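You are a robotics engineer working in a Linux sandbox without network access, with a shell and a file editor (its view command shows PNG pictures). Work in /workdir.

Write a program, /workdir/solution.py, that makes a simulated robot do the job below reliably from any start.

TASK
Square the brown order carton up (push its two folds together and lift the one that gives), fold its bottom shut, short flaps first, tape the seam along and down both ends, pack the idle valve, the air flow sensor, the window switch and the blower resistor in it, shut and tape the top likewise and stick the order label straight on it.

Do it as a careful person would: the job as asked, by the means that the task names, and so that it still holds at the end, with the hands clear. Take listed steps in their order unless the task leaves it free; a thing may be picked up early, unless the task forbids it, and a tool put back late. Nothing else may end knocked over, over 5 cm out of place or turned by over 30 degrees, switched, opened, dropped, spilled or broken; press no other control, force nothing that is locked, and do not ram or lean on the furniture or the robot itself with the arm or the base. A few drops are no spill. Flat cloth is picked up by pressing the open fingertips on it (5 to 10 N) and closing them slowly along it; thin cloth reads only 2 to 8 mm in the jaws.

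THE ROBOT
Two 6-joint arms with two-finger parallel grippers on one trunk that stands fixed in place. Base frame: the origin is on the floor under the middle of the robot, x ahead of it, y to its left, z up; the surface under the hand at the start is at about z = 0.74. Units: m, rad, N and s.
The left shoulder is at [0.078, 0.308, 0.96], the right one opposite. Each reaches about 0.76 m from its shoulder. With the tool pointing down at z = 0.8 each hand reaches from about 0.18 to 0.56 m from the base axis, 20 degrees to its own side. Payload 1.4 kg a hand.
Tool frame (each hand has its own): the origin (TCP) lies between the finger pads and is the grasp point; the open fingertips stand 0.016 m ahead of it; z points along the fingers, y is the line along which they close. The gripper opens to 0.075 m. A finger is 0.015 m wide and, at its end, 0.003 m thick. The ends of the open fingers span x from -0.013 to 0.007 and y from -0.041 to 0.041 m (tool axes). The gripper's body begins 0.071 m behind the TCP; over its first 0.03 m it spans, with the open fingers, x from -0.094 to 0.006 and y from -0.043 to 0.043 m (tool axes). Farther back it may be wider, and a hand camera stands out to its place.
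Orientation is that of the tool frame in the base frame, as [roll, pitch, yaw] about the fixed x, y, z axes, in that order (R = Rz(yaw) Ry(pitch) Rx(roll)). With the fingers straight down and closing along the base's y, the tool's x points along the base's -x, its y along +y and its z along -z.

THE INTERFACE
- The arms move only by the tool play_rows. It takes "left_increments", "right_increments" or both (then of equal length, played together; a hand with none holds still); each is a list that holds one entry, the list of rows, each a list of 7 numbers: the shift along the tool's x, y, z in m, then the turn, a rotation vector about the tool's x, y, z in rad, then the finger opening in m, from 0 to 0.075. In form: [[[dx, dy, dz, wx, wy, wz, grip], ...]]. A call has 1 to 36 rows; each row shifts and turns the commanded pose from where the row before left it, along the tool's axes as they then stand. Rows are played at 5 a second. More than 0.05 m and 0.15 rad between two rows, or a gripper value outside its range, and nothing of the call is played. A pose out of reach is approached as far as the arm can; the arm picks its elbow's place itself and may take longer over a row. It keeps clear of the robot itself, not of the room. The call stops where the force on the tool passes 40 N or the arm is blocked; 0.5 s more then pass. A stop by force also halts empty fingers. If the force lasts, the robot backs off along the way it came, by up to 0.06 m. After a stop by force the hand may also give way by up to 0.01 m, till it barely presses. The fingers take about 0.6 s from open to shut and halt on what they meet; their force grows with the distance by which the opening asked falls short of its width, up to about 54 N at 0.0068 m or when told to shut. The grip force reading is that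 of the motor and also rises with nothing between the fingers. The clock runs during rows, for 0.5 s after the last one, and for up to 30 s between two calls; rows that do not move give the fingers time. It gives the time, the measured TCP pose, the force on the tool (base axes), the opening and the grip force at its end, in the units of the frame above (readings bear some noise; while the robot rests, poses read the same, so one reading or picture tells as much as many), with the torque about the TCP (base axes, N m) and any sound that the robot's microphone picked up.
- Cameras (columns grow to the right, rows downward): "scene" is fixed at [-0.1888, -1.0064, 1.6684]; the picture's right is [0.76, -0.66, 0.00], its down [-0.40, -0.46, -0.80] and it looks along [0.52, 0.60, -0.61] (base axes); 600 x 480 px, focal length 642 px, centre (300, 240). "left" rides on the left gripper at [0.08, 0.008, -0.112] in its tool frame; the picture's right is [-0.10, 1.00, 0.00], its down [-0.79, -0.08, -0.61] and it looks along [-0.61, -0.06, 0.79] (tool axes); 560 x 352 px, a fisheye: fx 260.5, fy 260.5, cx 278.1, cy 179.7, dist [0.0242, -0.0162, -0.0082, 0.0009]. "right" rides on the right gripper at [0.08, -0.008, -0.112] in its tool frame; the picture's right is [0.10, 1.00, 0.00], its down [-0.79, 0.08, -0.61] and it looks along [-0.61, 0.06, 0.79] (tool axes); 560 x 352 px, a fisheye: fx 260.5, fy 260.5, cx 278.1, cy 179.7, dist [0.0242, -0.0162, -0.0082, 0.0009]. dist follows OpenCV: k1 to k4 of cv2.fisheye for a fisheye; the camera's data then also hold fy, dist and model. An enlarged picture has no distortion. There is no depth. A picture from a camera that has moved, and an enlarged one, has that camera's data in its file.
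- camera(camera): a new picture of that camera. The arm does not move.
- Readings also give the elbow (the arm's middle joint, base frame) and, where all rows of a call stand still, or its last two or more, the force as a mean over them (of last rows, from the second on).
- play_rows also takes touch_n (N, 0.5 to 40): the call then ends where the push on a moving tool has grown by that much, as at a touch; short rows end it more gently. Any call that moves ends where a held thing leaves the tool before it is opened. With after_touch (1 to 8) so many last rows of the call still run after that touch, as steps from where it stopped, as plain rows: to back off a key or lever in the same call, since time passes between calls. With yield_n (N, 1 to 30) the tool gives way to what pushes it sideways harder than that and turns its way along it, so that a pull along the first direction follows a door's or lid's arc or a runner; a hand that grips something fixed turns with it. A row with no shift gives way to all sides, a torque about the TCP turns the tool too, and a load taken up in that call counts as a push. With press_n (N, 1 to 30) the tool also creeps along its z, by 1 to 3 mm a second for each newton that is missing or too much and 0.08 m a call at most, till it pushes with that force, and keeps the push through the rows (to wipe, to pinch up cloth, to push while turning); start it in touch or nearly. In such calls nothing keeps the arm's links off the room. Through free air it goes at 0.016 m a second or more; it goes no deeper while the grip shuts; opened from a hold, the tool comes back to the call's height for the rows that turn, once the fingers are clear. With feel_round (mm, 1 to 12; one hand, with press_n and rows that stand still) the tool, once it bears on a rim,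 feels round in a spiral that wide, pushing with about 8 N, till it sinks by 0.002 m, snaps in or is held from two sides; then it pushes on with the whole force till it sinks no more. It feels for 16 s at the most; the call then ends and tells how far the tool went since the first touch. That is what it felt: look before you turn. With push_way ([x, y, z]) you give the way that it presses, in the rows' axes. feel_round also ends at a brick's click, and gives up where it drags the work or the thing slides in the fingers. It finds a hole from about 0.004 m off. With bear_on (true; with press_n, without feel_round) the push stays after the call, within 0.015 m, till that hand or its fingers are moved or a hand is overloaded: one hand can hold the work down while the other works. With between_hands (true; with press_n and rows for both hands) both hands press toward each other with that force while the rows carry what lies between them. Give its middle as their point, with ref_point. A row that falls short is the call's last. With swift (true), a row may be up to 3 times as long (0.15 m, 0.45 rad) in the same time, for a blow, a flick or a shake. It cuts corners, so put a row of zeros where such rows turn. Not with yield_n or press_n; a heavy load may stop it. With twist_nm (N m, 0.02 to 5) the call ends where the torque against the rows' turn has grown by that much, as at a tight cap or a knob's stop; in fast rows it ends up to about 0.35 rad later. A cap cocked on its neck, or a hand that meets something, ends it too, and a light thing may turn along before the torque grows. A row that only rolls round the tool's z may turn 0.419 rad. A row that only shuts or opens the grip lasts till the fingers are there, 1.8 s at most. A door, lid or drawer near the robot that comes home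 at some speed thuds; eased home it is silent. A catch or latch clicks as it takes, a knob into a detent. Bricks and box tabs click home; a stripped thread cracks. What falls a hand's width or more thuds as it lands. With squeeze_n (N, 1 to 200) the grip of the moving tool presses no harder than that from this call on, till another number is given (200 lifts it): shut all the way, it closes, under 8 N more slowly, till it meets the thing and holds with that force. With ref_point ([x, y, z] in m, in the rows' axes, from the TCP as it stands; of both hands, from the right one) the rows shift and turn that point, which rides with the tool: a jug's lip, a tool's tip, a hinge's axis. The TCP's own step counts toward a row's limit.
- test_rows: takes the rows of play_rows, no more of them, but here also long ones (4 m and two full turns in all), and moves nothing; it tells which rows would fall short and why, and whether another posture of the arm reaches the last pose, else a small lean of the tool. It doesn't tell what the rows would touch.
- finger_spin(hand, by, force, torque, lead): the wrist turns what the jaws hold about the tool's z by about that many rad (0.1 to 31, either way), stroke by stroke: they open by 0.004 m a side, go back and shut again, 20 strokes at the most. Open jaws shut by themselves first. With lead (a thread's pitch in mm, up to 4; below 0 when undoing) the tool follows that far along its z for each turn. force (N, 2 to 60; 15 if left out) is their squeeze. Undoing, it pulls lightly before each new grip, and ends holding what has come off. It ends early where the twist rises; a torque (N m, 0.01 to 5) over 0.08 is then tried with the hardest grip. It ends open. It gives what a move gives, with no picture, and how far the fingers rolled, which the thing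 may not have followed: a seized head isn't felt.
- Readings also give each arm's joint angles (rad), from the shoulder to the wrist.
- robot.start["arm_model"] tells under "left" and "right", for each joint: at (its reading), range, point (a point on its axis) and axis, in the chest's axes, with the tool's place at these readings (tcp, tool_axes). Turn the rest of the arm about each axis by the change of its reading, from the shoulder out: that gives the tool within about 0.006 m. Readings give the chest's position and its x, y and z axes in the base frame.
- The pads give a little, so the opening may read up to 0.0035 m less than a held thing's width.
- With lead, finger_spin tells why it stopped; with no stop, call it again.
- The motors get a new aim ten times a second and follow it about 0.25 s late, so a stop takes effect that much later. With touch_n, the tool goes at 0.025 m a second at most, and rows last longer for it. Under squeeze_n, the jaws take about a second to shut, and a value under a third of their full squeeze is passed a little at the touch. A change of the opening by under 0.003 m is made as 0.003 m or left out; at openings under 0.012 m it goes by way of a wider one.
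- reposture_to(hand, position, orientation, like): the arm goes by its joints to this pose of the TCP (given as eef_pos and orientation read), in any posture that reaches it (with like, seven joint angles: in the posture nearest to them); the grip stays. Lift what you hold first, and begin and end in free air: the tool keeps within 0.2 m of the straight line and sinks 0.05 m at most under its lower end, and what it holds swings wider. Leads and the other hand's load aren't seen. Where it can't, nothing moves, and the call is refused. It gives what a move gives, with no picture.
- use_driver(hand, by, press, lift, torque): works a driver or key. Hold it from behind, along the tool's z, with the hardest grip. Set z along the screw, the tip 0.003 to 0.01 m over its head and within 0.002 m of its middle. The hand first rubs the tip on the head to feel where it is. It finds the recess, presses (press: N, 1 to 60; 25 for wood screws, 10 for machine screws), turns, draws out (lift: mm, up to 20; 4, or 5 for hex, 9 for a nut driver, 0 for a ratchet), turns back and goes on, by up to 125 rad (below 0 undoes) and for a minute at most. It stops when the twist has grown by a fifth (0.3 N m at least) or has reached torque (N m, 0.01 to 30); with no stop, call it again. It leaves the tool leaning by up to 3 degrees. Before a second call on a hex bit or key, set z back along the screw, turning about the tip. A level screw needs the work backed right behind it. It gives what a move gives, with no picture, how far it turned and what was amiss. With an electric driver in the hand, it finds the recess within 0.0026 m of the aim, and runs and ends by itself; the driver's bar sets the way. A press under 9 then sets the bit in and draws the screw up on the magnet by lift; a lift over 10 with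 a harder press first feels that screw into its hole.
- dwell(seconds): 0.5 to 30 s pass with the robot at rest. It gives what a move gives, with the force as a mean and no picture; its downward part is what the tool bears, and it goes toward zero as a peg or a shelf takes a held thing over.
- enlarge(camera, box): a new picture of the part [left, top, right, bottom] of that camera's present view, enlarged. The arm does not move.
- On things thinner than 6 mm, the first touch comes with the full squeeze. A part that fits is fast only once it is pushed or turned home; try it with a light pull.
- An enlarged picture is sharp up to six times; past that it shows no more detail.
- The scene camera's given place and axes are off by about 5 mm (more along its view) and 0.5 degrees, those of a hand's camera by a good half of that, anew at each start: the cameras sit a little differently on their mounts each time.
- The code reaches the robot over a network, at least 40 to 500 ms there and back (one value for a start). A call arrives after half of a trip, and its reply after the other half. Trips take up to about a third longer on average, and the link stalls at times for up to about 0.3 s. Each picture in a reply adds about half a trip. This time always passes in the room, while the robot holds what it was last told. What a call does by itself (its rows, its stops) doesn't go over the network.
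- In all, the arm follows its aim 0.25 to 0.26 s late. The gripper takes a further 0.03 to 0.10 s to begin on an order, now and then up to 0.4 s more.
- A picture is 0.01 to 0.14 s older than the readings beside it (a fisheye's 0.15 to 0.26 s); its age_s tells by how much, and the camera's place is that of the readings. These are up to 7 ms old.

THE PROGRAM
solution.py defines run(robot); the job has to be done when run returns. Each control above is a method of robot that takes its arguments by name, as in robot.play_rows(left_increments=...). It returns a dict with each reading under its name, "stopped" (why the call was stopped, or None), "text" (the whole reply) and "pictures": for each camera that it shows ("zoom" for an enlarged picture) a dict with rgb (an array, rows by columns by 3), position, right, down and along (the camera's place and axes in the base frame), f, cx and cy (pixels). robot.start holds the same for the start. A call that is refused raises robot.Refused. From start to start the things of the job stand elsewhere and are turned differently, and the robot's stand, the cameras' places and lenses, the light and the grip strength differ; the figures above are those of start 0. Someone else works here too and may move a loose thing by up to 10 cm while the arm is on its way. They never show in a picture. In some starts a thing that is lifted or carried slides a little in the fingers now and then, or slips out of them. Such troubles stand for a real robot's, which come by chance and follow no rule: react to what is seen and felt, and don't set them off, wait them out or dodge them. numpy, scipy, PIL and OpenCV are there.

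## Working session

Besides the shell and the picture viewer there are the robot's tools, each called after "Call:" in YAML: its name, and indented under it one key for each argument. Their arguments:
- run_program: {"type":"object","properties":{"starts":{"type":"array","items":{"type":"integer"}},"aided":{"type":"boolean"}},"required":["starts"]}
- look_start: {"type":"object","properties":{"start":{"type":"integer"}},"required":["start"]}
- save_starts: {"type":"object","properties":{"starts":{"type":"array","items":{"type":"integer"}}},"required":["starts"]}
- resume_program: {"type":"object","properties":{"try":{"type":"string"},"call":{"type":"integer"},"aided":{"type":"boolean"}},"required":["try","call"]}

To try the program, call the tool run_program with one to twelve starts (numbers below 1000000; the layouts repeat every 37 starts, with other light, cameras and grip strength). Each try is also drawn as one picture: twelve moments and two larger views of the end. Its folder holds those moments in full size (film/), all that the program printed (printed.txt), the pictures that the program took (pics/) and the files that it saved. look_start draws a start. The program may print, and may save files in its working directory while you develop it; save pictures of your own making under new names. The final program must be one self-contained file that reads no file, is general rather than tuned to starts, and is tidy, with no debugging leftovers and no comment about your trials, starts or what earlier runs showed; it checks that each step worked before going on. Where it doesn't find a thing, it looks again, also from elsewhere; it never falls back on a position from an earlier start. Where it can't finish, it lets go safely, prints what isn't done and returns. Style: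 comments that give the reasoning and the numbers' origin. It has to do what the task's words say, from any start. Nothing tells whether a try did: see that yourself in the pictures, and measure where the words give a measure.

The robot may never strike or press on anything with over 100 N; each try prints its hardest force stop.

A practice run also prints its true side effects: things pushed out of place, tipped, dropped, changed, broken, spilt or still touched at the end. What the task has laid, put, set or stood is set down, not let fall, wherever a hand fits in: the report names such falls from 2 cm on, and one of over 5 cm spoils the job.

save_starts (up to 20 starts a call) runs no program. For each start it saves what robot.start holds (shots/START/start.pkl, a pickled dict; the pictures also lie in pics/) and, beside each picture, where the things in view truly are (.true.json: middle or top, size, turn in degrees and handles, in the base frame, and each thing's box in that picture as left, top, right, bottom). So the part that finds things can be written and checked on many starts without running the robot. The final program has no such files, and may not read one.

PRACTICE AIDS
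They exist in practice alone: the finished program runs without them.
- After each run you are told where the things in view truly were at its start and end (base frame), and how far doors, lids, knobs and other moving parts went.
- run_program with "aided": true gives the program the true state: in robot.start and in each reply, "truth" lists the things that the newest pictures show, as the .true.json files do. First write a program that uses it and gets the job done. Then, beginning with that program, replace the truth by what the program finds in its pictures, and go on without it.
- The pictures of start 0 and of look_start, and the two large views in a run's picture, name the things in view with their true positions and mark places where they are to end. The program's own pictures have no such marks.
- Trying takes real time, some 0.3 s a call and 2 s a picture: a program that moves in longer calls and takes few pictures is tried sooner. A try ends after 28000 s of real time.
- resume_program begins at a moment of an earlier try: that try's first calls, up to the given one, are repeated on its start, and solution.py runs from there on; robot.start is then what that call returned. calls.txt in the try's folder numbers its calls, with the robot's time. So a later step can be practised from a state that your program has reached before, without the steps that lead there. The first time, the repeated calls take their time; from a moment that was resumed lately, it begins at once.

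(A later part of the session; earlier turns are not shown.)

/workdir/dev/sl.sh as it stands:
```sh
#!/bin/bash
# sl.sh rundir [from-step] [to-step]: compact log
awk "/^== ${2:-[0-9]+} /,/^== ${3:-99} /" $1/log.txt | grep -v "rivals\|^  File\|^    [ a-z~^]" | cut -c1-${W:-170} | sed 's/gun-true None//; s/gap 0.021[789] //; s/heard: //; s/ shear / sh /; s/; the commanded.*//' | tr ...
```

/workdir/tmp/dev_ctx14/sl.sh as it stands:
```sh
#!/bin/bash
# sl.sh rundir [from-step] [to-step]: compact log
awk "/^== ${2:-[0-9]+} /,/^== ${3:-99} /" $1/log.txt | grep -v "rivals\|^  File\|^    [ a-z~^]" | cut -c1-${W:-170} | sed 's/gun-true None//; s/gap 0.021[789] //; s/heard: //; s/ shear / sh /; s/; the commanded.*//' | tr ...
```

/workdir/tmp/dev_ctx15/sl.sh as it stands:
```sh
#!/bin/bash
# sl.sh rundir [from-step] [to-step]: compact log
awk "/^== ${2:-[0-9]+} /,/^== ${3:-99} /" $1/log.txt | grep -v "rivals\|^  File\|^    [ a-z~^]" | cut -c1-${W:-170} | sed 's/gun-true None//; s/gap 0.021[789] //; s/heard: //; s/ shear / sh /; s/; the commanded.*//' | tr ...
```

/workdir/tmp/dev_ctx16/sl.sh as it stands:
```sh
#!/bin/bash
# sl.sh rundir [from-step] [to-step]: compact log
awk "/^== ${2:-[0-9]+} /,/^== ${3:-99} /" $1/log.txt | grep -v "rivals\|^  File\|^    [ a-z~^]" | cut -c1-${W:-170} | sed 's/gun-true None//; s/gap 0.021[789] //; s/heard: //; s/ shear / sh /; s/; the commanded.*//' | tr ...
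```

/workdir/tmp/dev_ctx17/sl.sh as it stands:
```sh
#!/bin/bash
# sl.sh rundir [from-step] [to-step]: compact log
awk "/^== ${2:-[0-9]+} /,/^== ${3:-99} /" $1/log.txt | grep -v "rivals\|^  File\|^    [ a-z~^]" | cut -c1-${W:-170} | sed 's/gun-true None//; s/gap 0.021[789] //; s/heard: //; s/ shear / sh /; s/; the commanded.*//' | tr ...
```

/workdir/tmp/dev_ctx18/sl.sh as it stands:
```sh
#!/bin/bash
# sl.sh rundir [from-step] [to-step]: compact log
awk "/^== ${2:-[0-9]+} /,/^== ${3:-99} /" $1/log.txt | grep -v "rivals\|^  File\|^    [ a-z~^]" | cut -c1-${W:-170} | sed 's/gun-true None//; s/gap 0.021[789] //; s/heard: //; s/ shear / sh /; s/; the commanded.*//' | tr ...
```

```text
truly, at the end (base frame, m): brown order carton middle [0.562, -0.126, 0.8], turned -51.0 degrees; order label middle [0.46, -0.205, 0.853], turned -141.0 degrees; brown order carton back top flap middle [0.461, -0.209, 0.851], turned to 90.2 degrees (shut 90.0, open 0.0); brown order carton back wall middle [0.427, -0.236, 0.8], turned to 90.0 degrees (shut 90.0, open 0.0); brown order carton right top flap middle [0.545, -0.242, 0.845], turned to 92.0 degrees (shut 90.0, open 0.0)
truly, parts that move: brown order carton back bottom flap turns from 90 (shut) to 0 (open) degrees: 0 at the start, -8.4 to 90.3 on the way, 90 at the end; brown order carton right bottom flap turns from 90 (shut) to 0 (open) degrees: -0 at the start, -1.1 to 154.6 on the way, 89.7 at the end; brown order carton front bottom flap turns from 90 (shut) to 0 (open) degrees: 0 at the start, -2.8 to 90.3 on the way, 90 at the end; brown order carton left bottom flap turns from 90 (shut) to 0 (open) degrees: 0 at the start, 0 to 118.9 on the way, 89.7 at the end; brown order carton back wall turns from 90 (shut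) to 0 (open) degrees: 178 at the start, 45 to 178 on the way, 90 at the end; brown order carton left wall turns from 90 (shut) to 0 (open) degrees: 2 at the start, 2 to 135 on the way, 90 at the end; brown order carton back top flap turns from 90 (shut) to 0 (open) degrees: 0 at the start, -3.4 to 90.4 on the way, 90.2 at the end; brown order carton front top flap turns from 90 (shut) to 0 (open) degrees: 0 at the start, -1.7 to 90.3 on the way, 90.2 at the end
DONE 13

start 137: the program ran to its end; ended at 1528 s after 705 calls; force stops 0; side effects: none; picture: runs/106_start137/film.png
truly, at the start (base frame, m): brown order carton middle [0.433, -0.041, 0.75], turned -86.0 degrees; idle valve middle [0.429, 0.129, 0.766], turned -114.0 degrees; brown order carton inside top [0.389, -0.044, 0.836], turned -86.0 degrees; air flow sensor middle [0.278, 0.159, 0.761], turned 81.0 degrees; window switch middle [0.252, 0.27, 0.763], turned -64.0 degrees; blower resistor middle [0.431, 0.297, 0.763], turned 0.0 degrees; order label middle [0.568, 0.213, 0.823], turned -86.0 degrees; brown order carton front bottom flap middle [0.339, -0.047, 0.75], turned to 0.0 degrees (shut 90.0, open 0.0); brown order carton left bottom flap middle [0.341, -0.011, 0.757], turned to 0.0 degrees (shut 90.0, open 0.0); brown order carton back bottom flap middle [0.35, -0.216, 0.76], turned to 0.0 degrees (shut 90.0, open 0.0); brown order carton left wall middle [0.431, -0.006, 0.757], turned to 2.0 degrees (shut 90.0, open 0.0); brown order carton back wall middle [0.444, -0.21, 0.76], turned to 178.0 degrees (shut 90.0, open 0.0); brown order carton right bottom flap middle [0.356, -0.251, 0.753], turned to -0.0 degrees (shut 90.0, open 0.0); brown order carton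 right wall middle [0.446, -0.246, 0.753], turned to 2.0 degrees (shut 90.0, open 0.0); brown order carton left top flap middle [0.521, 0.0, 0.757], turned to 0.0 degrees (shut 90.0, open 0.0); brown order carton front top flap middle [0.527, -0.035, 0.75], turned to 0.0 degrees (shut 90.0, open 0.0)
truly, at the end (base frame, m): brown order carton middle [0.528, -0.141, 0.8], turned -56.0 degrees; order label middle [0.415, -0.216, 0.853], turned -146.0 degrees; brown order carton back top flap middle [0.418, -0.212, 0.851], turned to 90.3 degrees (shut 90.0, open 0.0); brown order carton back wall middle [0.382, -0.237, 0.8], turned to 89.2 degrees (shut 90.0, open 0.0); brown order carton right top flap middle [0.5, -0.254, 0.845], turned to 93.2 degrees (shut 90.0, open 0.0); red tape gun middle [0.474, -0.481, 0.777], turned 15.0 degrees; brown order carton right wall middle [0.523, -0.29, 0.8], turned to 90.8 degrees (shut 90.0, open 0.0)
truly, parts that move: brown order carton front bottom flap turns from 90 (shut) to 0 (open) degrees: 0 at the start, -3.6 to 90.4 on the way, 90 at the end; brown order carton left bottom flap turns from 90 (shut) to 0 (open) degrees: 0 at the start, 0 to 122 on the way, 89.7 at the end; brown order carton back bottom flap turns from 90 (shut) to 0 (open) degrees: 0 at the start, -18.5 to 90.3 on the way, 90 at the end; brown order carton left wall turns from 90 (shut) to 0 (open) degrees: 2 at the start, 2 to 135 on the way, 90.8 at the end; brown order carton back wall turns from 90 (shut) to 0 (open) degrees: 178 at the start, 45 to 178 on the way, 89.2 at the end; brown order carton right bottom flap turns from 90 (shut) to 0 (open) degrees: -0 at the start, -1.2 to 160.3 on the way, 89.7 at the end; brown order carton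 right wall turns from 90 (shut) to 0 (open) degrees: 2 at the start, 2 to 135 on the way, 90.8 at the end; brown order carton left top flap turns from 90 (shut) to 0 (open) degrees: 0 at the start, 0 to 121.1 on the way, 90 at the end
DONE 13

start 138: the program ran to its end; ended at 1762 s after 843 calls; force stops 1, the hardest at 40 N; side effects: none; picture: runs/106_start138/film.png
truly, at the start (base frame, m): brown order carton middle [0.388, 0.017, 0.736], turned -74.0 degrees; idle valve middle [0.5, 0.39, 0.752], turned -130.0 degrees; brown order carton inside top [0.345, 0.005, 0.823], turned -74.0 degrees; air flow sensor middle [0.36, 0.38, 0.747], turned 38.0 degrees; window switch middle [0.505, 0.233, 0.75], turned 109.0 degrees; blower resistor middle [0.677, 0.101, 0.749], turned -153.0 degrees; order label middle [0.629, 0.211, 0.809], turned -85.0 degrees; brown order carton left bottom flap middle [0.291, 0.025, 0.743], turned to 0.0 degrees (shut 90.0, open 0.0); brown order carton front bottom flap middle [0.298, -0.009, 0.736], turned to 0.0 degrees (shut 90.0, open 0.0); brown order carton left wall middle [0.378, 0.051, 0.743], turned to 2.0 degrees (shut 90.0, open 0.0); brown order carton back bottom flap middle [0.346, -0.172, 0.746], turned to 0.0 degrees (shut 90.0, open 0.0); brown order carton right bottom flap middle [0.359, -0.205, 0.739], turned to -0.0 degrees (shut 90.0, open 0.0); brown order carton back wall middle [0.436, -0.146, 0.746], turned to 178.0 degrees (shut 90.0, open 0.0); brown order carton left top flap middle [0.464, 0.076, 0.743], turned to 0.0 degrees (shut 90.0, open 0.0); brown order carton front top flap middle [0.478, 0.044, 0.736], turned to 0.0 degrees (shut 90.0, open 0.0); brown order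 carton right wall middle [0.446, -0.18, 0.739], turned to 2.0 degrees (shut 90.0, open 0.0)
truly, at the end (base frame, m): brown order carton middle [0.545, -0.097, 0.787], turned -51.0 degrees; order label middle [0.513, -0.124, 0.839], turned -140.0 degrees; brown order carton back top flap middle [0.444, -0.179, 0.837], turned to 90.2 degrees (shut 90.0, open 0.0); brown order carton back wall middle [0.41, -0.206, 0.787], turned to 90.2 degrees (shut 90.0, open 0.0)
truly, parts that move: brown order carton left bottom flap turns from 90 (shut) to 0 (open) degrees: 0 at the start, 0 to 121.8 on the way, 89.7 at the end; brown order carton front bottom flap turns from 90 (shut) to 0 (open) degrees: 0 at the start, -5.6 to 90.4 on the way, 90 at the end; brown order carton left wall turns from 90 (shut) to 0 (open) degrees: 2 at the start, 2 to 135 on the way, 89.8 at the end; brown order carton back bottom flap turns from 90 (shut) to 0 (open) degrees: 0 at the start, -15.3 to 90.3 on the way, 90 at the end; brown order carton right bottom flap turns from 90 (shut) to 0 (open) degrees: -0 at the start, -1.2 to 156.7 on the way, 89.7 at the end; brown order carton back wall turns from 90 (shut) to 0 (open) degrees: 178 at the start, 45 to 178 on the way, 90.2 at the end; brown order carton left top flap turns from 90 (shut) to 0 (open) degrees: 0 at the start, 0 to 125.2 on the way, 90 at the end; brown order carton front top flap turns from 90 (shut) to 0 (open) degrees: 0 at the start, -3.3 to 90.3 on the way, 90.2 at the end
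DONE 13

start 139: the program ran to its end; ended at 2025 s after 823 calls; force stops 0; side effects: none; picture: runs/106_start139/film.png
truly, at the start (base frame, m): brown order carton middle [0.461, -0.226, 0.741], turned -93.0 degrees; idle valve middle [0.557, -0.022, 0.758], turned -55.0 degrees; brown order carton inside top [0.417, -0.224, 0.828], turned -93.0 degrees; air flow sensor middle [0.529, 0.106, 0.753], turned -31.0 degrees; window switch middle [0.437, 0.024, 0.755], turned -122.0 degrees; blower resistor middle [0.697, 0.144, 0.755], turned 141.0 degrees; order label middle [0.729, -0.006, 0.815], turned -108.0 degrees; brown order carton left bottom flap middle [0.374, -0.186, 0.748], turned to 0.0 degrees (shut 90.0, open 0.0); brown order carton front bottom flap middle [0.368, -0.221, 0.741], turned to 0.0 degrees (shut 90.0, open 0.0); brown order carton left wall middle [0.463, -0.191, 0.748], turned to 2.0 degrees (shut 90.0, open 0.0); brown order carton back bottom flap middle [0.358, -0.391, 0.751], turned to 0.0 degrees (shut 90.0, open 0.0); brown order carton back wall middle [0.452, -0.396, 0.751], turned to 178.0 degrees (shut 90.0, open 0.0); brown order carton left top flap middle [0.553, -0.196, 0.748], turned to 0.0 degrees (shut 90.0, open 0.0); brown order carton front top flap middle [0.555, -0.232, 0.741], turned to 0.0 degrees (shut 90.0, open 0.0); brown order carton back top flap middle [0.546, -0.401, 0.751], turned to 0.0 degrees (shut 90.0, open 0.0)
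truly, at the end (base frame, m): brown order carton middle [0.567, -0.071, 0.792], turned -45.0 degrees; order label middle [0.543, -0.105, 0.845], turned -134.0 degrees
truly, parts that move: brown order carton left bottom flap turns from 90 (shut) to 0 (open) degrees: 0 at the start, 0 to 120.7 on the way, 89.7 at the end; brown order carton front bottom flap turns from 90 (shut) to 0 (open) degrees: 0 at the start, -5.1 to 90.3 on the way, 90 at the end; brown order carton left wall turns from 90 (shut) to 0 (open) degrees: 2 at the start, 2 to 135 on the way, 89.3 at the end; brown order carton back bottom flap turns from 90 (shut) to 0 (open) degrees: 0 at the start, -7.4 to 90.3 on the way, 90 at the end; brown order carton back wall turns from 90 (shut) to 0 (open) degrees: 178 at the start, 45 to 178 on the way, 90.7 at the end; brown order carton left top flap turns from 90 (shut) to 0 (open) degrees: 0 at the start, 0 to 116 on the way, 89.9 at the end; brown order carton front top flap turns from 90 (shut) to 0 (open) degrees: 0 at the start, -1.4 to 90.3 on the way, 90.2 at the end; brown order carton back top flap turns from 90 (shut) to 0 (open) degrees: 0 at the start, -4.1 to 90.3 on the way, 90.1 at the end
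DONE 13

start 140: the program ran to its end; ended at 952 s after 480 calls; force stops 0; side effects: none; picture: runs/106_start140/film.png
truly, at the start (base frame, m): brown order carton middle [0.499, -0.179, 0.733], turned -76.0 degrees; idle valve middle [0.757, -0.128, 0.75], turned 103.0 degrees; brown order carton inside top [0.456, -0.189, 0.82], turned -76.0 degrees; air flow sensor middle [0.597, 0.058, 0.745], turned 2.0 degrees; window switch middle [0.475, 0.014, 0.747], turned -21.0 degrees; blower resistor middle [0.468, 0.131, 0.747], turned -107.0 degrees; order label middle [0.759, 0.041, 0.807], turned -128.0 degrees; brown order carton left bottom flap middle [0.404, -0.165, 0.74], turned to 0.0 degrees (shut 90.0, open 0.0); brown order carton front bottom flap middle [0.408, -0.201, 0.733], turned to 0.0 degrees (shut 90.0, open 0.0); brown order carton left wall middle [0.491, -0.144, 0.74], turned to 2.0 degrees (shut 90.0, open 0.0); brown order carton back bottom flap middle [0.448, -0.366, 0.743], turned to 0.0 degrees (shut 90.0, open 0.0); brown order carton right bottom flap middle [0.46, -0.399, 0.736], turned to -0.0 degrees (shut 90.0, open 0.0); brown order carton back wall middle [0.539, -0.344, 0.743], turned to 178.0 degrees (shut 90.0, open 0.0); brown order carton left top flap middle [0.578, -0.123, 0.74], turned to 0.0 degrees (shut 90.0, open 0.0); brown order carton front top flap middle [0.59, -0.157, 0.733], turned to 0.0 degrees (shut 90.0, open 0.0); brown order carton right wall middle [0.547, -0.378, 0.736], turned to 2.0 degrees (shut 90.0, open 0.0)
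truly, at the end (base frame, m): brown order carton middle [0.764, -0.289, 0.815], turned -88.0 degrees; idle valve middle [0.757, -0.128, 0.75], turned 103.0 degrees; brown order carton inside top [0.686, -0.29, 0.756], turned -88.0 degrees; air flow sensor middle [0.597, 0.058, 0.745], turned 2.0 degrees; window switch middle [0.475, 0.014, 0.747], turned -21.0 degrees; blower resistor middle [0.468, 0.131, 0.747], turned -107.0 degrees; order label middle [0.759, 0.041, 0.807], turned -128.0 degrees; brown order carton back top flap middle [0.578, -0.298, 0.878], turned to 1.1 degrees (shut 90.0, open 0.0)
truly, parts that move: brown order carton left bottom flap turns from 90 (shut) to 0 (open) degrees: 0 at the start, 0 to 115.6 on the way, 89.8 at the end; brown order carton front bottom flap turns from 90 (shut) to 0 (open) degrees: 0 at the start, -1.9 to 90.3 on the way, 90.1 at the end; brown order carton left wall turns from 90 (shut) to 0 (open) degrees: 2 at the start, 2 to 135 on the way, 89.1 at the end; brown order carton back bottom flap turns from 90 (shut) to 0 (open) degrees: 0 at the start, -8.9 to 90.3 on the way, 90.1 at the end; brown order carton right bottom flap turns from 90 (shut) to 0 (open) degrees: -0 at the start, -1.3 to 155.7 on the way, 89.8 at the end; brown order carton back wall turns from 90 (shut) to 0 (open) degrees: 178 at the start, 45 to 178 on the way, 90.9 at the end; brown order carton left top flap turns from 90 (shut) to 0 (open) degrees: 0 at the start, -0.1 to 0 on the way, -0.1 at the end; brown order carton front top flap turns from 90 (shut) to 0 (open) degrees: 0 at the start, -2.3 to 8.9 on the way, 0.2 at the end
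FAILED step 7 the carton cannot be brought within reach

start 141: the program ran to its end; ended at 1827 s after 732 calls; force stops 0; side effects: none; picture: runs/106_start141/film.png
truly, at the start (base frame, m): brown order carton middle [0.443, -0.031, 0.741], turned -74.0 degrees; idle valve middle [0.505, 0.176, 0.758], turned 6.0 degrees; brown order carton inside top [0.4, -0.044, 0.828], turned -74.0 degrees; air flow sensor middle [0.359, 0.157, 0.753], turned 101.0 degrees; window switch middle [0.435, 0.275, 0.755], turned 8.0 degrees; blower resistor middle [0.329, 0.39, 0.755], turned 59.0 degrees; order label middle [0.571, 0.306, 0.815], turned -73.0 degrees; brown order carton left bottom flap middle [0.347, -0.023, 0.748], turned to 0.0 degrees (shut 90.0, open 0.0); brown order carton front bottom flap middle [0.353, -0.058, 0.741], turned to 0.0 degrees (shut 90.0, open 0.0); brown order carton left wall middle [0.433, 0.002, 0.748], turned to 2.0 degrees (shut 90.0, open 0.0); brown order carton back bottom flap middle [0.401, -0.221, 0.751], turned to 0.0 degrees (shut 90.0, open 0.0); brown order carton left top flap middle [0.52, 0.028, 0.748], turned to 0.0 degrees (shut 90.0, open 0.0); brown order carton front top flap middle [0.533, -0.005, 0.741], turned to 0.0 degrees (shut 90.0, open 0.0); brown order carton right bottom flap middle [0.414, -0.253, 0.744], turned to -0.0 degrees (shut 90.0, open 0.0); brown order carton back wall middle [0.491, -0.194, 0.751], turned to 178.0 degrees (shut 90.0, open 0.0); brown order carton right wall middle [0.501, -0.228, 0.744], turned to 2.0 degrees (shut 90.0, open 0.0)
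truly, at the end (base frame, m): brown order carton middle [0.583, -0.076, 0.792], turned -46.0 degrees; order label middle [0.498, -0.157, 0.844], turned -135.0 degrees
truly, parts that move: brown order carton left bottom flap turns from 90 (shut) to 0 (open) degrees: 0 at the start, 0 to 117.2 on the way, 89.7 at the end; brown order carton front bottom flap turns from 90 (shut) to 0 (open) degrees: 0 at the start, -3.6 to 90.4 on the way, 90 at the end; brown order carton left wall turns from 90 (shut) to 0 (open) degrees: 2 at the start, 2 to 135 on the way, 89.8 at the end; brown order carton back bottom flap turns from 90 (shut) to 0 (open) degrees: 0 at the start, -20.4 to 90.3 on the way, 90 at the end; brown order carton left top flap turns from 90 (shut) to 0 (open) degrees: 0 at the start, 0 to 116.1 on the way, 90 at the end; brown order carton front top flap turns from 90 (shut) to 0 (open) degrees: 0 at the start, -2.9 to 90.3 on the way, 90.2 at the end; brown order carton right bottom flap turns from 90 (shut) to 0 (open) degrees: -0 at the start, -1.1 to 159 on the way, 89.7 at the end; brown order carton back wall turns from 90 (shut) to 0 (open) degrees: 178 at the start, 45 to 178 on the way, 90.2 at the end
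DONE 13

start 142: the program ran to its end; ended at 2679 s after 1154 calls; force stops 0; side effects: none; picture: runs/106_start142/film.png
truly, at the start (base frame, m): brown order carton middle [0.43, -0.245, 0.734], turned -111.0 degrees; idle valve middle [0.652, -0.157, 0.75], turned 157.0 degrees; brown order carton inside top [0.389, -0.229, 0.82], turned -111.0 degrees; air flow sensor middle [0.375, 0.027, 0.745], turned -141.0 degrees; window switch middle [0.475, 0.12, 0.747], turned -13.0 degrees; blower resistor middle [0.476, -0.001, 0.747], turned -120.0 degrees; order label middle [0.592, 0.015, 0.807], turned -110.0 degrees; brown order carton left bottom flap middle [0.359, -0.18, 0.741], turned to 0.0 degrees (shut 90.0, open 0.0); brown order carton front bottom flap middle [0.343, -0.211, 0.734], turned to 0.0 degrees (shut 90.0, open 0.0); brown order carton left wall middle [0.443, -0.213, 0.741], turned to 2.0 degrees (shut 90.0, open 0.0); brown order carton back bottom flap middle [0.282, -0.37, 0.743], turned to 0.0 degrees (shut 90.0, open 0.0); brown order carton back wall middle [0.369, -0.404, 0.743], turned to 178.0 degrees (shut 90.0, open 0.0); brown order carton left top flap middle [0.527, -0.245, 0.741], turned to 0.0 degrees (shut 90.0, open 0.0); brown order carton front top flap middle [0.518, -0.279, 0.734], turned to 0.0 degrees (shut 90.0, open 0.0); brown order carton back top flap middle [0.456, -0.438, 0.743], turned to 0.0 degrees (shut 90.0, open 0.0)
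truly, at the end (base frame, m): brown order carton middle [0.535, -0.143, 0.784], turned -46.0 degrees; order label middle [0.44, -0.23, 0.837], turned -136.0 degrees; brown order carton back top flap middle [0.438, -0.23, 0.835], turned to 90.2 degrees (shut 90.0, open 0.0); brown order carton back wall middle [0.407, -0.26, 0.784], turned to 88.9 degrees (shut 90.0, open 0.0); brown order carton right top flap middle [0.526, -0.257, 0.831], turned to 89.9 degrees (shut 90.0, open 0.0); brown order carton left top flap middle [0.416, -0.145, 0.831], turned to 89.9 degrees (shut 90.0, open 0.0)
truly, parts that move: brown order carton left bottom flap turns from 90 (shut) to 0 (open) degrees: 0 at the start, 0 to 117.7 on the way, 89.7 at the end; brown order carton front bottom flap turns from 90 (shut) to 0 (open) degrees: 0 at the start, -3.6 to 90.6 on the way, 90 at the end; brown order carton left wall turns from 90 (shut) to 0 (open) degrees: 2 at the start, 2 to 135 on the way, 91.1 at the end; brown order carton back bottom flap turns from 90 (shut) to 0 (open) degrees: 0 at the start, -17.5 to 90.3 on the way, 90 at the end; brown order carton back wall turns from 90 (shut) to 0 (open) degrees: 178 at the start, 45 to 178 on the way, 88.9 at the end; brown order carton left top flap turns from 90 (shut) to 0 (open) degrees: 0 at the start, 0 to 121.4 on the way, 89.9 at the end; brown order carton front top flap turns from 90 (shut) to 0 (open) degrees: 0 at the start, -2 to 90.3 on the way, 90.2 at the end; brown order carton back top flap turns from 90 (shut) to 0 (open) degrees: 0 at the start, -3.6 to 90.3 on the way, 90.2 at the end
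DONE 13

start 143: the program ran to its end; ended at 1785 s after 771 calls; force stops 0; side effects: none; picture: runs/106_start143/film.png
truly, at the start (base frame, m): brown order carton middle [0.317, -0.292, 0.732], turned -115.0 degrees; idle valve middle [0.329, 0.037, 0.748], turned 66.0 degrees; brown order carton inside top [0.276, -0.273, 0.819], turned -115.0 degrees; air flow sensor middle [0.303, -0.064, 0.743], turned 141.0 degrees; window switch middle [0.465, 0.008, 0.746], turned 18.0 degrees; blower resistor middle [0.441, -0.091, 0.745], turned -59.0 degrees; order label middle [0.567, -0.142, 0.806], turned -95.0 degrees; brown order carton left wall middle [0.332, -0.26, 0.739], turned to 2.0 degrees (shut 90.0, open 0.0); brown order carton left top flap middle [0.413, -0.299, 0.739], turned to 0.0 degrees (shut 90.0, open 0.0); brown order carton left bottom flap middle [0.251, -0.221, 0.739], turned to 0.0 degrees (shut 90.0, open 0.0); brown order carton front top flap middle [0.401, -0.332, 0.732], turned to 0.0 degrees (shut 90.0, open 0.0); brown order carton front bottom flap middle [0.232, -0.252, 0.732], turned to 0.0 degrees (shut 90.0, open 0.0); brown order carton back wall middle [0.244, -0.445, 0.742], turned to 178.0 degrees (shut 90.0, open 0.0); brown order carton back top flap middle [0.328, -0.486, 0.742], turned to 0.0 degrees (shut 90.0, open 0.0); brown order carton back bottom flap middle [0.159, -0.405, 0.742], turned to 0.0 degrees (shut 90.0, open 0.0); label feeder middle [0.593, -0.144, 0.768], turned -95.0 degrees
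truly, at the end (base frame, m): brown order carton middle [0.488, -0.301, 0.783], turned -68.0 degrees; order label middle [0.567, -0.141, 0.806], turned -95.0 degrees; brown order carton back top flap middle [0.368, -0.352, 0.833], turned to 90.3 degrees (shut 90.0, open 0.0); brown order carton right top flap middle [0.438, -0.408, 0.83], turned to 90.0 degrees (shut 90.0, open 0.0); brown order carton back wall middle [0.328, -0.369, 0.783], turned to 90.8 degrees (shut 90.0, open 0.0); brown order carton front top flap middle [0.448, -0.317, 0.833], turned to 90.2 degrees (shut 90.0, open 0.0); brown order carton left top flap middle [0.379, -0.262, 0.83], turned to 90.0 degrees (shut 90.0, open 0.0); brown order carton right wall middle [0.454, -0.447, 0.783], turned to 89.2 degrees (shut 90.0, open 0.0); brown order carton back bottom flap middle [0.368, -0.352, 0.732], turned to 90.0 degrees (shut 90.0, open 0.0); brown order carton left wall middle [0.362, -0.222, 0.783], turned to 89.2 degrees (shut 90.0, open 0.0)
truly, parts that move: brown order carton left wall turns from 90 (shut) to 0 (open) degrees: 2 at the start, 2 to 135 on the way, 89.2 at the end; brown order carton left top flap turns from 90 (shut) to 0 (open) degrees: 0 at the start, 0 to 114.9 on the way, 90 at the end; brown order carton left bottom flap turns from 90 (shut) to 0 (open) degrees: 0 at the start, 0 to 117.5 on the way, 89.7 at the end; brown order carton front top flap turns from 90 (shut) to 0 (open) degrees: 0 at the start, -3 to 90.3 on the way, 90.2 at the end; brown order carton front bottom flap turns from 90 (shut) to 0 (open) degrees: 0 at the start, -3.6 to 90.3 on the way, 90 at the end; brown order carton back wall turns from 90 (shut) to 0 (open) degrees: 178 at the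 start, 45 to 178 on the way, 90.8 at the end; brown order carton back top flap turns from 90 (shut) to 0 (open) degrees: 0 at the start, -2.7 to 90.3 on the way, 90.3 at the end; brown order carton back bottom flap turns from 90 (shut) to 0 (open) degrees: 0 at the start, -2.4 to 90.3 on the way, 90 at the end
FAILED step 9 the left arm is blocked on its way

start 144: the program ran to its end; ended at 2117 s after 929 calls; force stops 0; side effects: none; picture: runs/106_start144/film.png
truly, at the start (base frame, m): brown order carton middle [0.416, -0.252, 0.746], turned -111.0 degrees; idle valve middle [0.541, 0.183, 0.762], turned 51.0 degrees; brown order carton inside top [0.375, -0.236, 0.833], turned -111.0 degrees; air flow sensor middle [0.28, -0.064, 0.757], turned 168.0 degrees; window switch middle [0.384, 0.014, 0.76], turned -33.0 degrees; blower resistor middle [0.377, 0.18, 0.759], turned 53.0 degrees; order label middle [0.587, -0.064, 0.82], turned -89.0 degrees; brown order carton left bottom flap middle [0.345, -0.187, 0.753], turned to 0.0 degrees (shut 90.0, open 0.0); brown order carton front bottom flap middle [0.329, -0.218, 0.746], turned to 0.0 degrees (shut 90.0, open 0.0); brown order carton left wall middle [0.429, -0.219, 0.753], turned to 2.0 degrees (shut 90.0, open 0.0); brown order carton back bottom flap middle [0.268, -0.376, 0.756], turned to 0.0 degrees (shut 90.0, open 0.0); brown order carton left top flap middle [0.513, -0.252, 0.753], turned to 0.0 degrees (shut 90.0, open 0.0); brown order carton front top flap middle [0.504, -0.286, 0.746], turned to 0.0 degrees (shut 90.0, open 0.0); brown order carton back wall middle [0.355, -0.41, 0.756], turned to 178.0 degrees (shut 90.0, open 0.0); brown order carton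 right bottom flap middle [0.259, -0.411, 0.749], turned to -0.0 degrees (shut 90.0, open 0.0); brown order carton right wall middle [0.342, -0.443, 0.749], turned to 2.0 degrees (shut 90.0, open 0.0)
truly, at the end (base frame, m): brown order carton middle [0.504, -0.194, 0.797], turned -57.0 degrees; air flow sensor middle [0.283, -0.046, 0.757], turned 167.0 degrees; window switch middle [0.434, -0.17, 0.767], turned 116.0 degrees; blower resistor middle [0.377, 0.18, 0.759], turned 53.0 degrees; order label middle [0.587, -0.064, 0.82], turned -89.0 degrees; brown order carton back top flap middle [0.358, -0.288, 0.891], turned to -0.2 degrees (shut 90.0, open 0.0); brown order carton right top flap middle [0.497, -0.343, 0.887], turned to -0.0 degrees (shut 90.0, open 0.0); brown order carton back wall middle [0.358, -0.288, 0.797], turned to 90.1 degrees (shut 90.0, open 0.0); brown order carton left top flap middle [0.365, -0.139, 0.887], turned to 0.0 degrees (shut 90.0, open 0.0); brown order carton right wall middle [0.497, -0.343, 0.797], turned to 89.9 degrees (shut 90.0, open 0.0); brown order carton front top flap middle [0.504, -0.194, 0.891], turned to 0.0 degrees (shut 90.0, open 0.0)
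truly, parts that move: brown order carton left bottom flap turns from 90 (shut) to 0 (open) degrees: 0 at the start, 0 to 119.9 on the way, 89.9 at the end; brown order carton front bottom flap turns from 90 (shut) to 0 (open) degrees: 0 at the start, -3.6 to 90.5 on the way, 90.2 at the end; brown order carton left wall turns from 90 (shut) to 0 (open) degrees: 2 at the start, 2 to 135 on the way, 89.9 at the end; brown order carton back bottom flap turns from 90 (shut) to 0 (open) degrees: 0 at the start, -8.3 to 90.3 on the way, 90.2 at the end; brown order carton left top flap turns from 90 (shut) to 0 (open) degrees: 0 at the start, 0 to 0 on the way, 0 at the end; brown order carton front top flap turns from 90 (shut) to 0 (open) degrees: 0 at the start, -2.5 to 2.6 on the way, 0 at the end; brown order carton back wall turns from 90 (shut) to 0 (open) degrees: 178 at the start, 45 to 178 on the way, 90.1 at the end; brown order carton right bottom flap turns from 90 (shut) to 0 (open) degrees: -0 at the start, -1.4 to 159.3 on the way, 89.9 at the end
FAILED step 7 not all parts can be packed
```

```bash
cd /workdir; dev/sl.sh runs/106_start125 7 8 | sed 's/|workplace[^|]*//g; s/|stow right\[\([0-9.]*\)\][^|]*/|stow \1/g' | cut -c1-5000; sed -n '1,8p' runs/106_start125/log.txt | cut -c1-200
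```

```text
== 7 packing the parts [460] t=1014| work cost 10.6|carry_towards right[0 1000 1000] [(0, 0, 46), (0, 0, 50)]| r pinch 0.0029 err [0 5 -1] [0 -1 2]| r over 0.0029 err [-4 6 -1] [-6 -0 -4]| seen [475] t=1050 match 0.972 [0.421 -0.274 0.79 ] yaw -60.9 sh 0.0 moved [1 1] | true lw=88 [-10 -1 -1] -0.8| work cost 2.9| cost here 2.1 best 2.1| draw in: 6.5 to 0.8, reach 1.0 [0 -0.025 0 ]|drag right[0.97 1025 ] [(-12, 28, -25), (-3, 15, -12), (-3, 15, -12)]| >> [479] right hand out of reach, approached as far as the arm can: row 1 (row 1: the arm would meet the robot's body; short by 0.005 m and 0.017 rad)| >> [480] right hand out of reach, approached as far as the arm can: row 1 (row 1: the arm would meet the robot's body; short by 0.03 m and 0.017 rad)| >> [481] right hand out of reach, approached as far as the arm can: row 1 (row 1: the arm would meet the robot's body; short by 0.034 m and 0.035 rad)| r there err [-2 -17 -3] [-1 2 1]| parts [486] 0.126 -0.596 y86 m0.69 | 0.130 -0.479 y87 m0.71 | 0.258 -0.035 y85 m0.86 | 0.408 -0.051 y33 m0.77 | 0.485 0.084 y-18 m0.81 | 0.302 0.060 y-33 m0.59|lay_ready right[3.07] [(0, 0, 39)]| parts [490] 0.149 -0.444 y89 m0.98 | 0.130 -0.479 y87 m0.00|MISSED a part has been moved| seen [501] t=1101 match 0.986 [0.421 -0.274 0.79 ] yaw -61.0 sh 0.0 moved [0 -1] | true lw=88 [-10 -2 -1] -0.8| parts [504] 0.483 0.081 y-19 m0.88 | 0.257 -0.030 y87 m0.98 | 0.408 -0.043 y39 m0.80 | 0.120 -0.545 y81 m0.75 | 0.126 -0.455 y-89 m0.84 | 0.299 0.063 y-32 m0.69| work cost 2.9|pack_next right[1.82] [(10, 38, -106)]| parts [509] 0.425 -0.048 y35 m-0.27 | 0.408 -0.043 y39 m0.00|MISSED a part has been moved| seen [520] t=1145 match 0.985 [0.42 -0.274 0.79 ] yaw -61.2 sh 0.0 moved [-1 1] | true lw=88 [-10 -2 -1] -0.9| parts [523] 0.483 0.081 y-18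 m0.86 | 0.257 -0.031 y87 m0.98 | 0.460 -0.040 y47 m0.78 | 0.126 -0.455 y-89 m0.83 | 0.120 -0.545 y82 m0.77 | 0.299 0.063 y-32 m0.68| work cost 3.0|pack_next right[2.16] [(10, 38, -105)]| parts [528] 0.460 -0.035 y49 m0.62 | 0.460 -0.040 y47 m0.00|gap 0.0418|stow 1.19| r down 0.0418 err [2 0 1] [-1 -0 4]| seen [542] t=1198 match 0.969 [0.422 -0.273 0.79 ] yaw -60.9 sh 0.0 moved [2 1] | true lw=88 [-9 -1 -1] -0.4| true i [-40 61 -76] y-11 t0 | a [-346 65 -88] y27 t0 | w [-285 -18 -86] y-32 t0 | b [-273 239 -86] y41 t0| work cost 2.7|pack_next right[0.93] [(-16, 27, -104)]| parts [550] 0.485 0.079 y-18 m0.83 | 0.483 0.081 y-18 m0.00|gap 0.0331|stow 2.46| r down 0.0331 err [0 -1 0] [0 -2 3]| seen [563] t=1252 match 0.964 [0.419 -0.274 0.79 ] yaw -62.5 sh 0.0 moved [-3 -1] | true lw=88 [-12 -2 -1] -2.1| true i [-41 63 -76] y-9 t0 | a [-347 59 -88] y29 t0 | w [-283 -23 -86] y-30 t0 | b [-55 -21 -79] y-10 t0| work cost 2.7|pack_next right[0.62] [(3, -15, -103)]| parts [570] 0.145 -0.422 y-89 m0.70 | 0.126 -0.455 y-89 m0.00|MISSED a part has been moved| seen [579] t=1291 match 0.983 [0.42 -0.268 0.79 ] yaw -60.4 sh 0.0 moved [1 6] | true lw=88 [-11 4 -1] -0.0| parts [582] 0.256 -0.031 y86 m0.97 | 0.126 -0.443 y-89 m0.89 | 0.124 -0.507 y83 m0.71 | 0.299 0.064 y-31 m0.62| work cost 2.7|lay_ready left[1.91] [(0, 0, 2)]| parts [586] 0.256 -0.034 y86 m0.90 | 0.256 -0.031 y86 m0.00|gap 0.0394| l down 0.0394 err [-2 -0 1] [-0 0 2]| work cost 2.7|pack_next right[0.65] [(4, -15, -104)]| parts [599] 0.261 -0.022 y-59 m0.97 | 0.260 -0.020 y-60 m0.00|gap 0.0394|stow 2.31| r down 0.0394 err [2 -1 -2] [4 -0 -3]| seen [612] t=1379 match 0.972 [0.422 -0.275 0.79 ] yaw -61.3 sh 0.0 moved [1 -8] | true lw=88 [-10 -3 -1] -0.9| true i [-42 62 -76] y-10 t0 | a [-348 65 -88] y28 t0 | w [9 -9 -78] y1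 t2 | b [-62 -21 -79] y-9 t0| work cost 2.7|lay_ready right[5.35] [(-29, 8, 14)]| parts [618] 0.145 -0.411 y-88 m0.67 | 0.126 -0.443 y-89 m0.00|MISSED a part has been moved| seen [628] t=1415 match 0.986 [0.421 -0.272 0.79 ] yaw -61.3 sh 0.0 moved [-1 3] | true lw=88 [-10 -0 -1] -0.9| parts [631] | parts [634] | parts [637] 0.403 -0.279 y-53 m0.93| work cost 6.3|lay_ready right[4.31] [(0, 0, 100)]| parts [641] 0.398 -0.278 y-54 m0.96 | 0.403 -0.279 y-53 m0.00|gap 0.0394| r down 0.0394 err [-3 -2 -1] [1 0 1]| work cost 2.7|pack_next right[1.93] [(22, -11, -103)]| parts [655] 0.297 -0.060 y-64 m0.87 | 0.290 -0.050 y-60 m0.00|gap 0.0394|stow 2.96| r down 0.0394 err [5 -4 1] [5 -0 -2]| seen [669] t=1515 match 0.968 [0.419 -0.272 0.79 ] yaw -61.6 sh 0.0 moved [-2 0] | true lw=88 [-12 0 -1] -1.1| true i [-57 61 -76] y-7 t0 | a [-344 63 -88] y28 t0 | w [20 57 -80] y0 t4 | b [-58 -22 -79] y-9 t0|SAVED s8 after call 670 t=1515|== 8 folding the top [670] t=1515|
== 0 finding the things [0] t=0
  gun [29] match 0.96 [ 0.331 -0.694  0.766] -17 [-7. -4. -2.] 2.2
  parts [29] 0.256 -0.035 y87 m0.90 | 0.406 -0.048 y36 m0.75 | 0.484 0.080 y-18 m0.88 | 0.125 -0.438 y-82 m0.87 | 0.128 -0.501 y-89 m0.74 | 0.138 -0.937 y-25 m-0.30 | 0.124 -0.595 y81 m0.61 | 0.300 0.
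SAVED found after call 29 t=47
== 1 making room [29] t=47
  gun [36] match 0.97 [ 0.331 -0.695  0.766] -16 [-7. -5. -2.] 2.5
lay_gun_ready right[0.61] [(2, 15, 99)]
shift_gun right[0.14] [(21, 22, -45)]
```

```bash
cd /workdir; for r in 125 143; do echo == $r; awk '/^== 9/{p=1} p' runs/106_start$r/log.txt | grep -v "heard\|roller\|^    \|File" | sed 's/approached as far as the arm can//' | cut -c1-150 | head -42; done
```

```text
== 125
== 9 taping the top [740] t=1695
  work cost 1.3
workplace right[2.89] [(61, 58, -25)]
  gun [747] match 0.94 [ 0.27  -0.786  0.766] 2 [-7. -5. -2.] 2.0
SAVED ready4 after call 747 t=1711
beside left[0.24] [(39, -9, 11)]
beside left[0.24] [(39, -9, 11)]
hold_flaps right[0] [(52, 53, 11)]
   r across err [ 6.  3. 23.] [-9. -4. 27.]
   >> [756] stopped in row 8 (left hand): the force on the tool passed its limit at 43 N (the readings are from after the stop); the commanded pose is
MISSED stopped in row 8 (left hand): the force on the tool passed its limit at 43 N (the readings are from after the stop); the commanded pose is now 
  gun [774] match 0.96 [ 0.27  -0.788  0.766] 2 [-7. -7. -2.] 2.4
  seen [777] t=1770 match 0.967 [ 0.421 -0.277  0.79 ] yaw -62.0 shear 0.0 moved [-1. -8.] | true btf=49 ftf=52 ltf=88 rtf=89 lw=89 [-13.   2.  -1.] 0
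  rivals [(10236, 0.0, -1343, -360, -0.83), (10347, 0.0, -1352, -366, -0.83)]
  work cost 1.8
workplace right[2.89] [(61, 58, -25)]
  gun [784] match 0.97 [ 0.271 -0.787  0.766] 2 [-6. -6. -2.] 1.6
SAVED ready4_784 after call 784 t=1782
beside left[0.25] [(39, -11, 13)]
beside left[0.25] [(39, -11, 13)]
hold_flaps right[0] [(52, 53, 12)]
   r across err [ -6.   0. -16.] [-0. -2. 12.]
   l hold err [-13.  13. -12.] [ 1.  1. 23.]
   l alone err [-13.  13. -12.] [ 1.  1. 23.]
  seen [796] t=1809 match 0.965 [ 0.405 -0.286  0.79 ] yaw -68.4 shear 0.0 moved [-16.  -9.] | true btf=90 ftf=90 ltf=90 rtf=90 lw=89 [-17.  -1.  -1.]
  rivals [(18344, 0.0, -3691, 0, -0.99)]
  handle 0.46 1105.6481
  in hand 0.86 [-2.   1.5 -3. ]
beside left[3.69] [(51, -56, 12)]
   >> [833] right hand out of reach, : row 7 (row 7: the arm would meet the other arm; short by 0.007 m and 0.017 rad)
   >> [834] right hand out of reach, : row 1 (row 1: the arm would meet the other arm; short by 0.025 m and 0.052 rad)
   >> [835] right hand out of reach, : row 1 (row 1: the arm would meet the other arm; short by 0.026 m and 0.105 rad)
   >> [837] right hand out of reach, : row 1 (row 1: the arm would meet the other arm; short by 0.021 m and 0.105 rad)
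   r down 0.0217 err [ 1. -1.  2.] [-1.  0. -2.]
  seen [862] t=1928 match 0.978 [ 0.408 -0.279  0.79 ] yaw -69.1 shear 0.0 moved [ 1. 11.] | true btf=90 ftf=90 ltf=90 rtf=90 lw=89 [-13.   7.  -2.] 0
  rivals [(9556, 0.0, 1973, -352, 0.97), (8943, 0.0, 1976, -353, 0.97)]
  work cost 3.8
workplace right[2.95] [(61, 58, -25)]
  gun [869] match 1.00 [ 0.268 -0.788  0.766] 1 [-8. -4. -2.] 0.5
SAVED ready4_869 after call 869 t=1942
beside left[0.24] [(39, -8, 10)]
beside left[0.24] [(39, -8, 10)]
== 143
== 9 taping the top [573] t=1392
  work cost 3.5
workplace right[4.2] [(63, 55, -22)]
  gun [580] match 0.98 [ 0.33  -0.707  0.754] -5 [11.  6. -5.] 2.9
SAVED ready4 after call 580 t=1409
beside left[0.26] [(40, -4, 5)]
beside left[0.26] [(40, -4, 5)]
hold_flaps right[0] [(52, 54, 11)]
   r across err [ -4.  -1. -12.] [-0. -2. 16.]
   l hold err [-10.  14. -11.] [-0. -0. 24.]
   l alone err [-10.  14. -11.] [-2.  2. 24.]
  seen [592] t=1438 match 0.987 [ 0.394 -0.303  0.777] yaw -69.1 shear 0.0 moved [-15. -10.] | true btf=90 ftf=90 ltf=90 rtf=90 lw=89 [-5.  9. -6.] 1.
  rivals [(18613, 0.0, -3633, 0, -0.99)]
  handle 0.48 1069.0634
  in hand 0.83 [ 2.  1. -6.]
beside left[2.79] [(51, -56, 12)]
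   >> [633] right hand out of reach, : row 7 (row 7: the arm would meet the other arm; short by 0.006 m and 0.017 rad)
   >> [634] right hand out of reach, : row 1 (row 1: the arm would meet the other arm; short by 0.029 m and 0.052 rad)
   >> [635] right hand out of reach, : row 1 (row 1: the arm would meet the other arm; short by 0.031 m and 0.105 rad)
   r down 0.0217 err [1. 0. 5.] [-0. -0. -2.]
  seen [655] t=1559 match 0.977 [ 0.394 -0.301  0.777] yaw -69.5 shear 0.0 moved [-1.  2.] | true btf=90 ftf=90 ltf=90 rtf=90 lw=89 [-4. 12. -6.] 1.0
  rivals [(9147, 0.0, 1899, -331, 0.97), (8520, 0.0, 1895, -325, 0.97)]
  work cost 4.7
workplace right[4.25] [(63, 55, -22)]
  gun [662] match 1.00 [ 0.334 -0.707  0.754] -5 [ 9.  6. -5.] 1.8
SAVED ready4_662 after call 662 t=1574
beside left[0.26] [(39, -7, 9)]
beside left[0.26] [(39, -7, 9)]
hold_flaps right[0] [(51, 55, 10)]
   r across err [-19.   3. -17.] [-3. -1. 13.]
   l hold err [-11.  15. -10.] [ 2.  2. 26.]
   l alone err [-11.  15. -10.] [-0.  2. 24.]
  seen [675] t=1602 match 0.983 [ 0.396 -0.306  0.777] yaw -70.7 shear 0.0 moved [ 3. -5.] | true btf=90 ftf=90 ltf=90 rtf=90 lw=89 [-1.  7. -6.] -0.2
  rivals [(19196, -0.0, -838, 0, -0.32)]
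  handle 0.54 1100.6313
  in hand 0.81 [ 2.   0.5 -5. ]
beside left[4.74] [(51, -56, 12)]
   >> [716] right hand out of reach, : row 6 (row 6: the arm would meet the other arm; short by 0.004 m and 0.017 rad)
   >> [716] the left forearm leant on something, up to 5 N
   >> [718] the left forearm leant on something, up to 7 N
MISSED the left arm is blocked on its way
   r down 0.0217 err [-1.  2.  0.] [ 0. -0. -1.]
```

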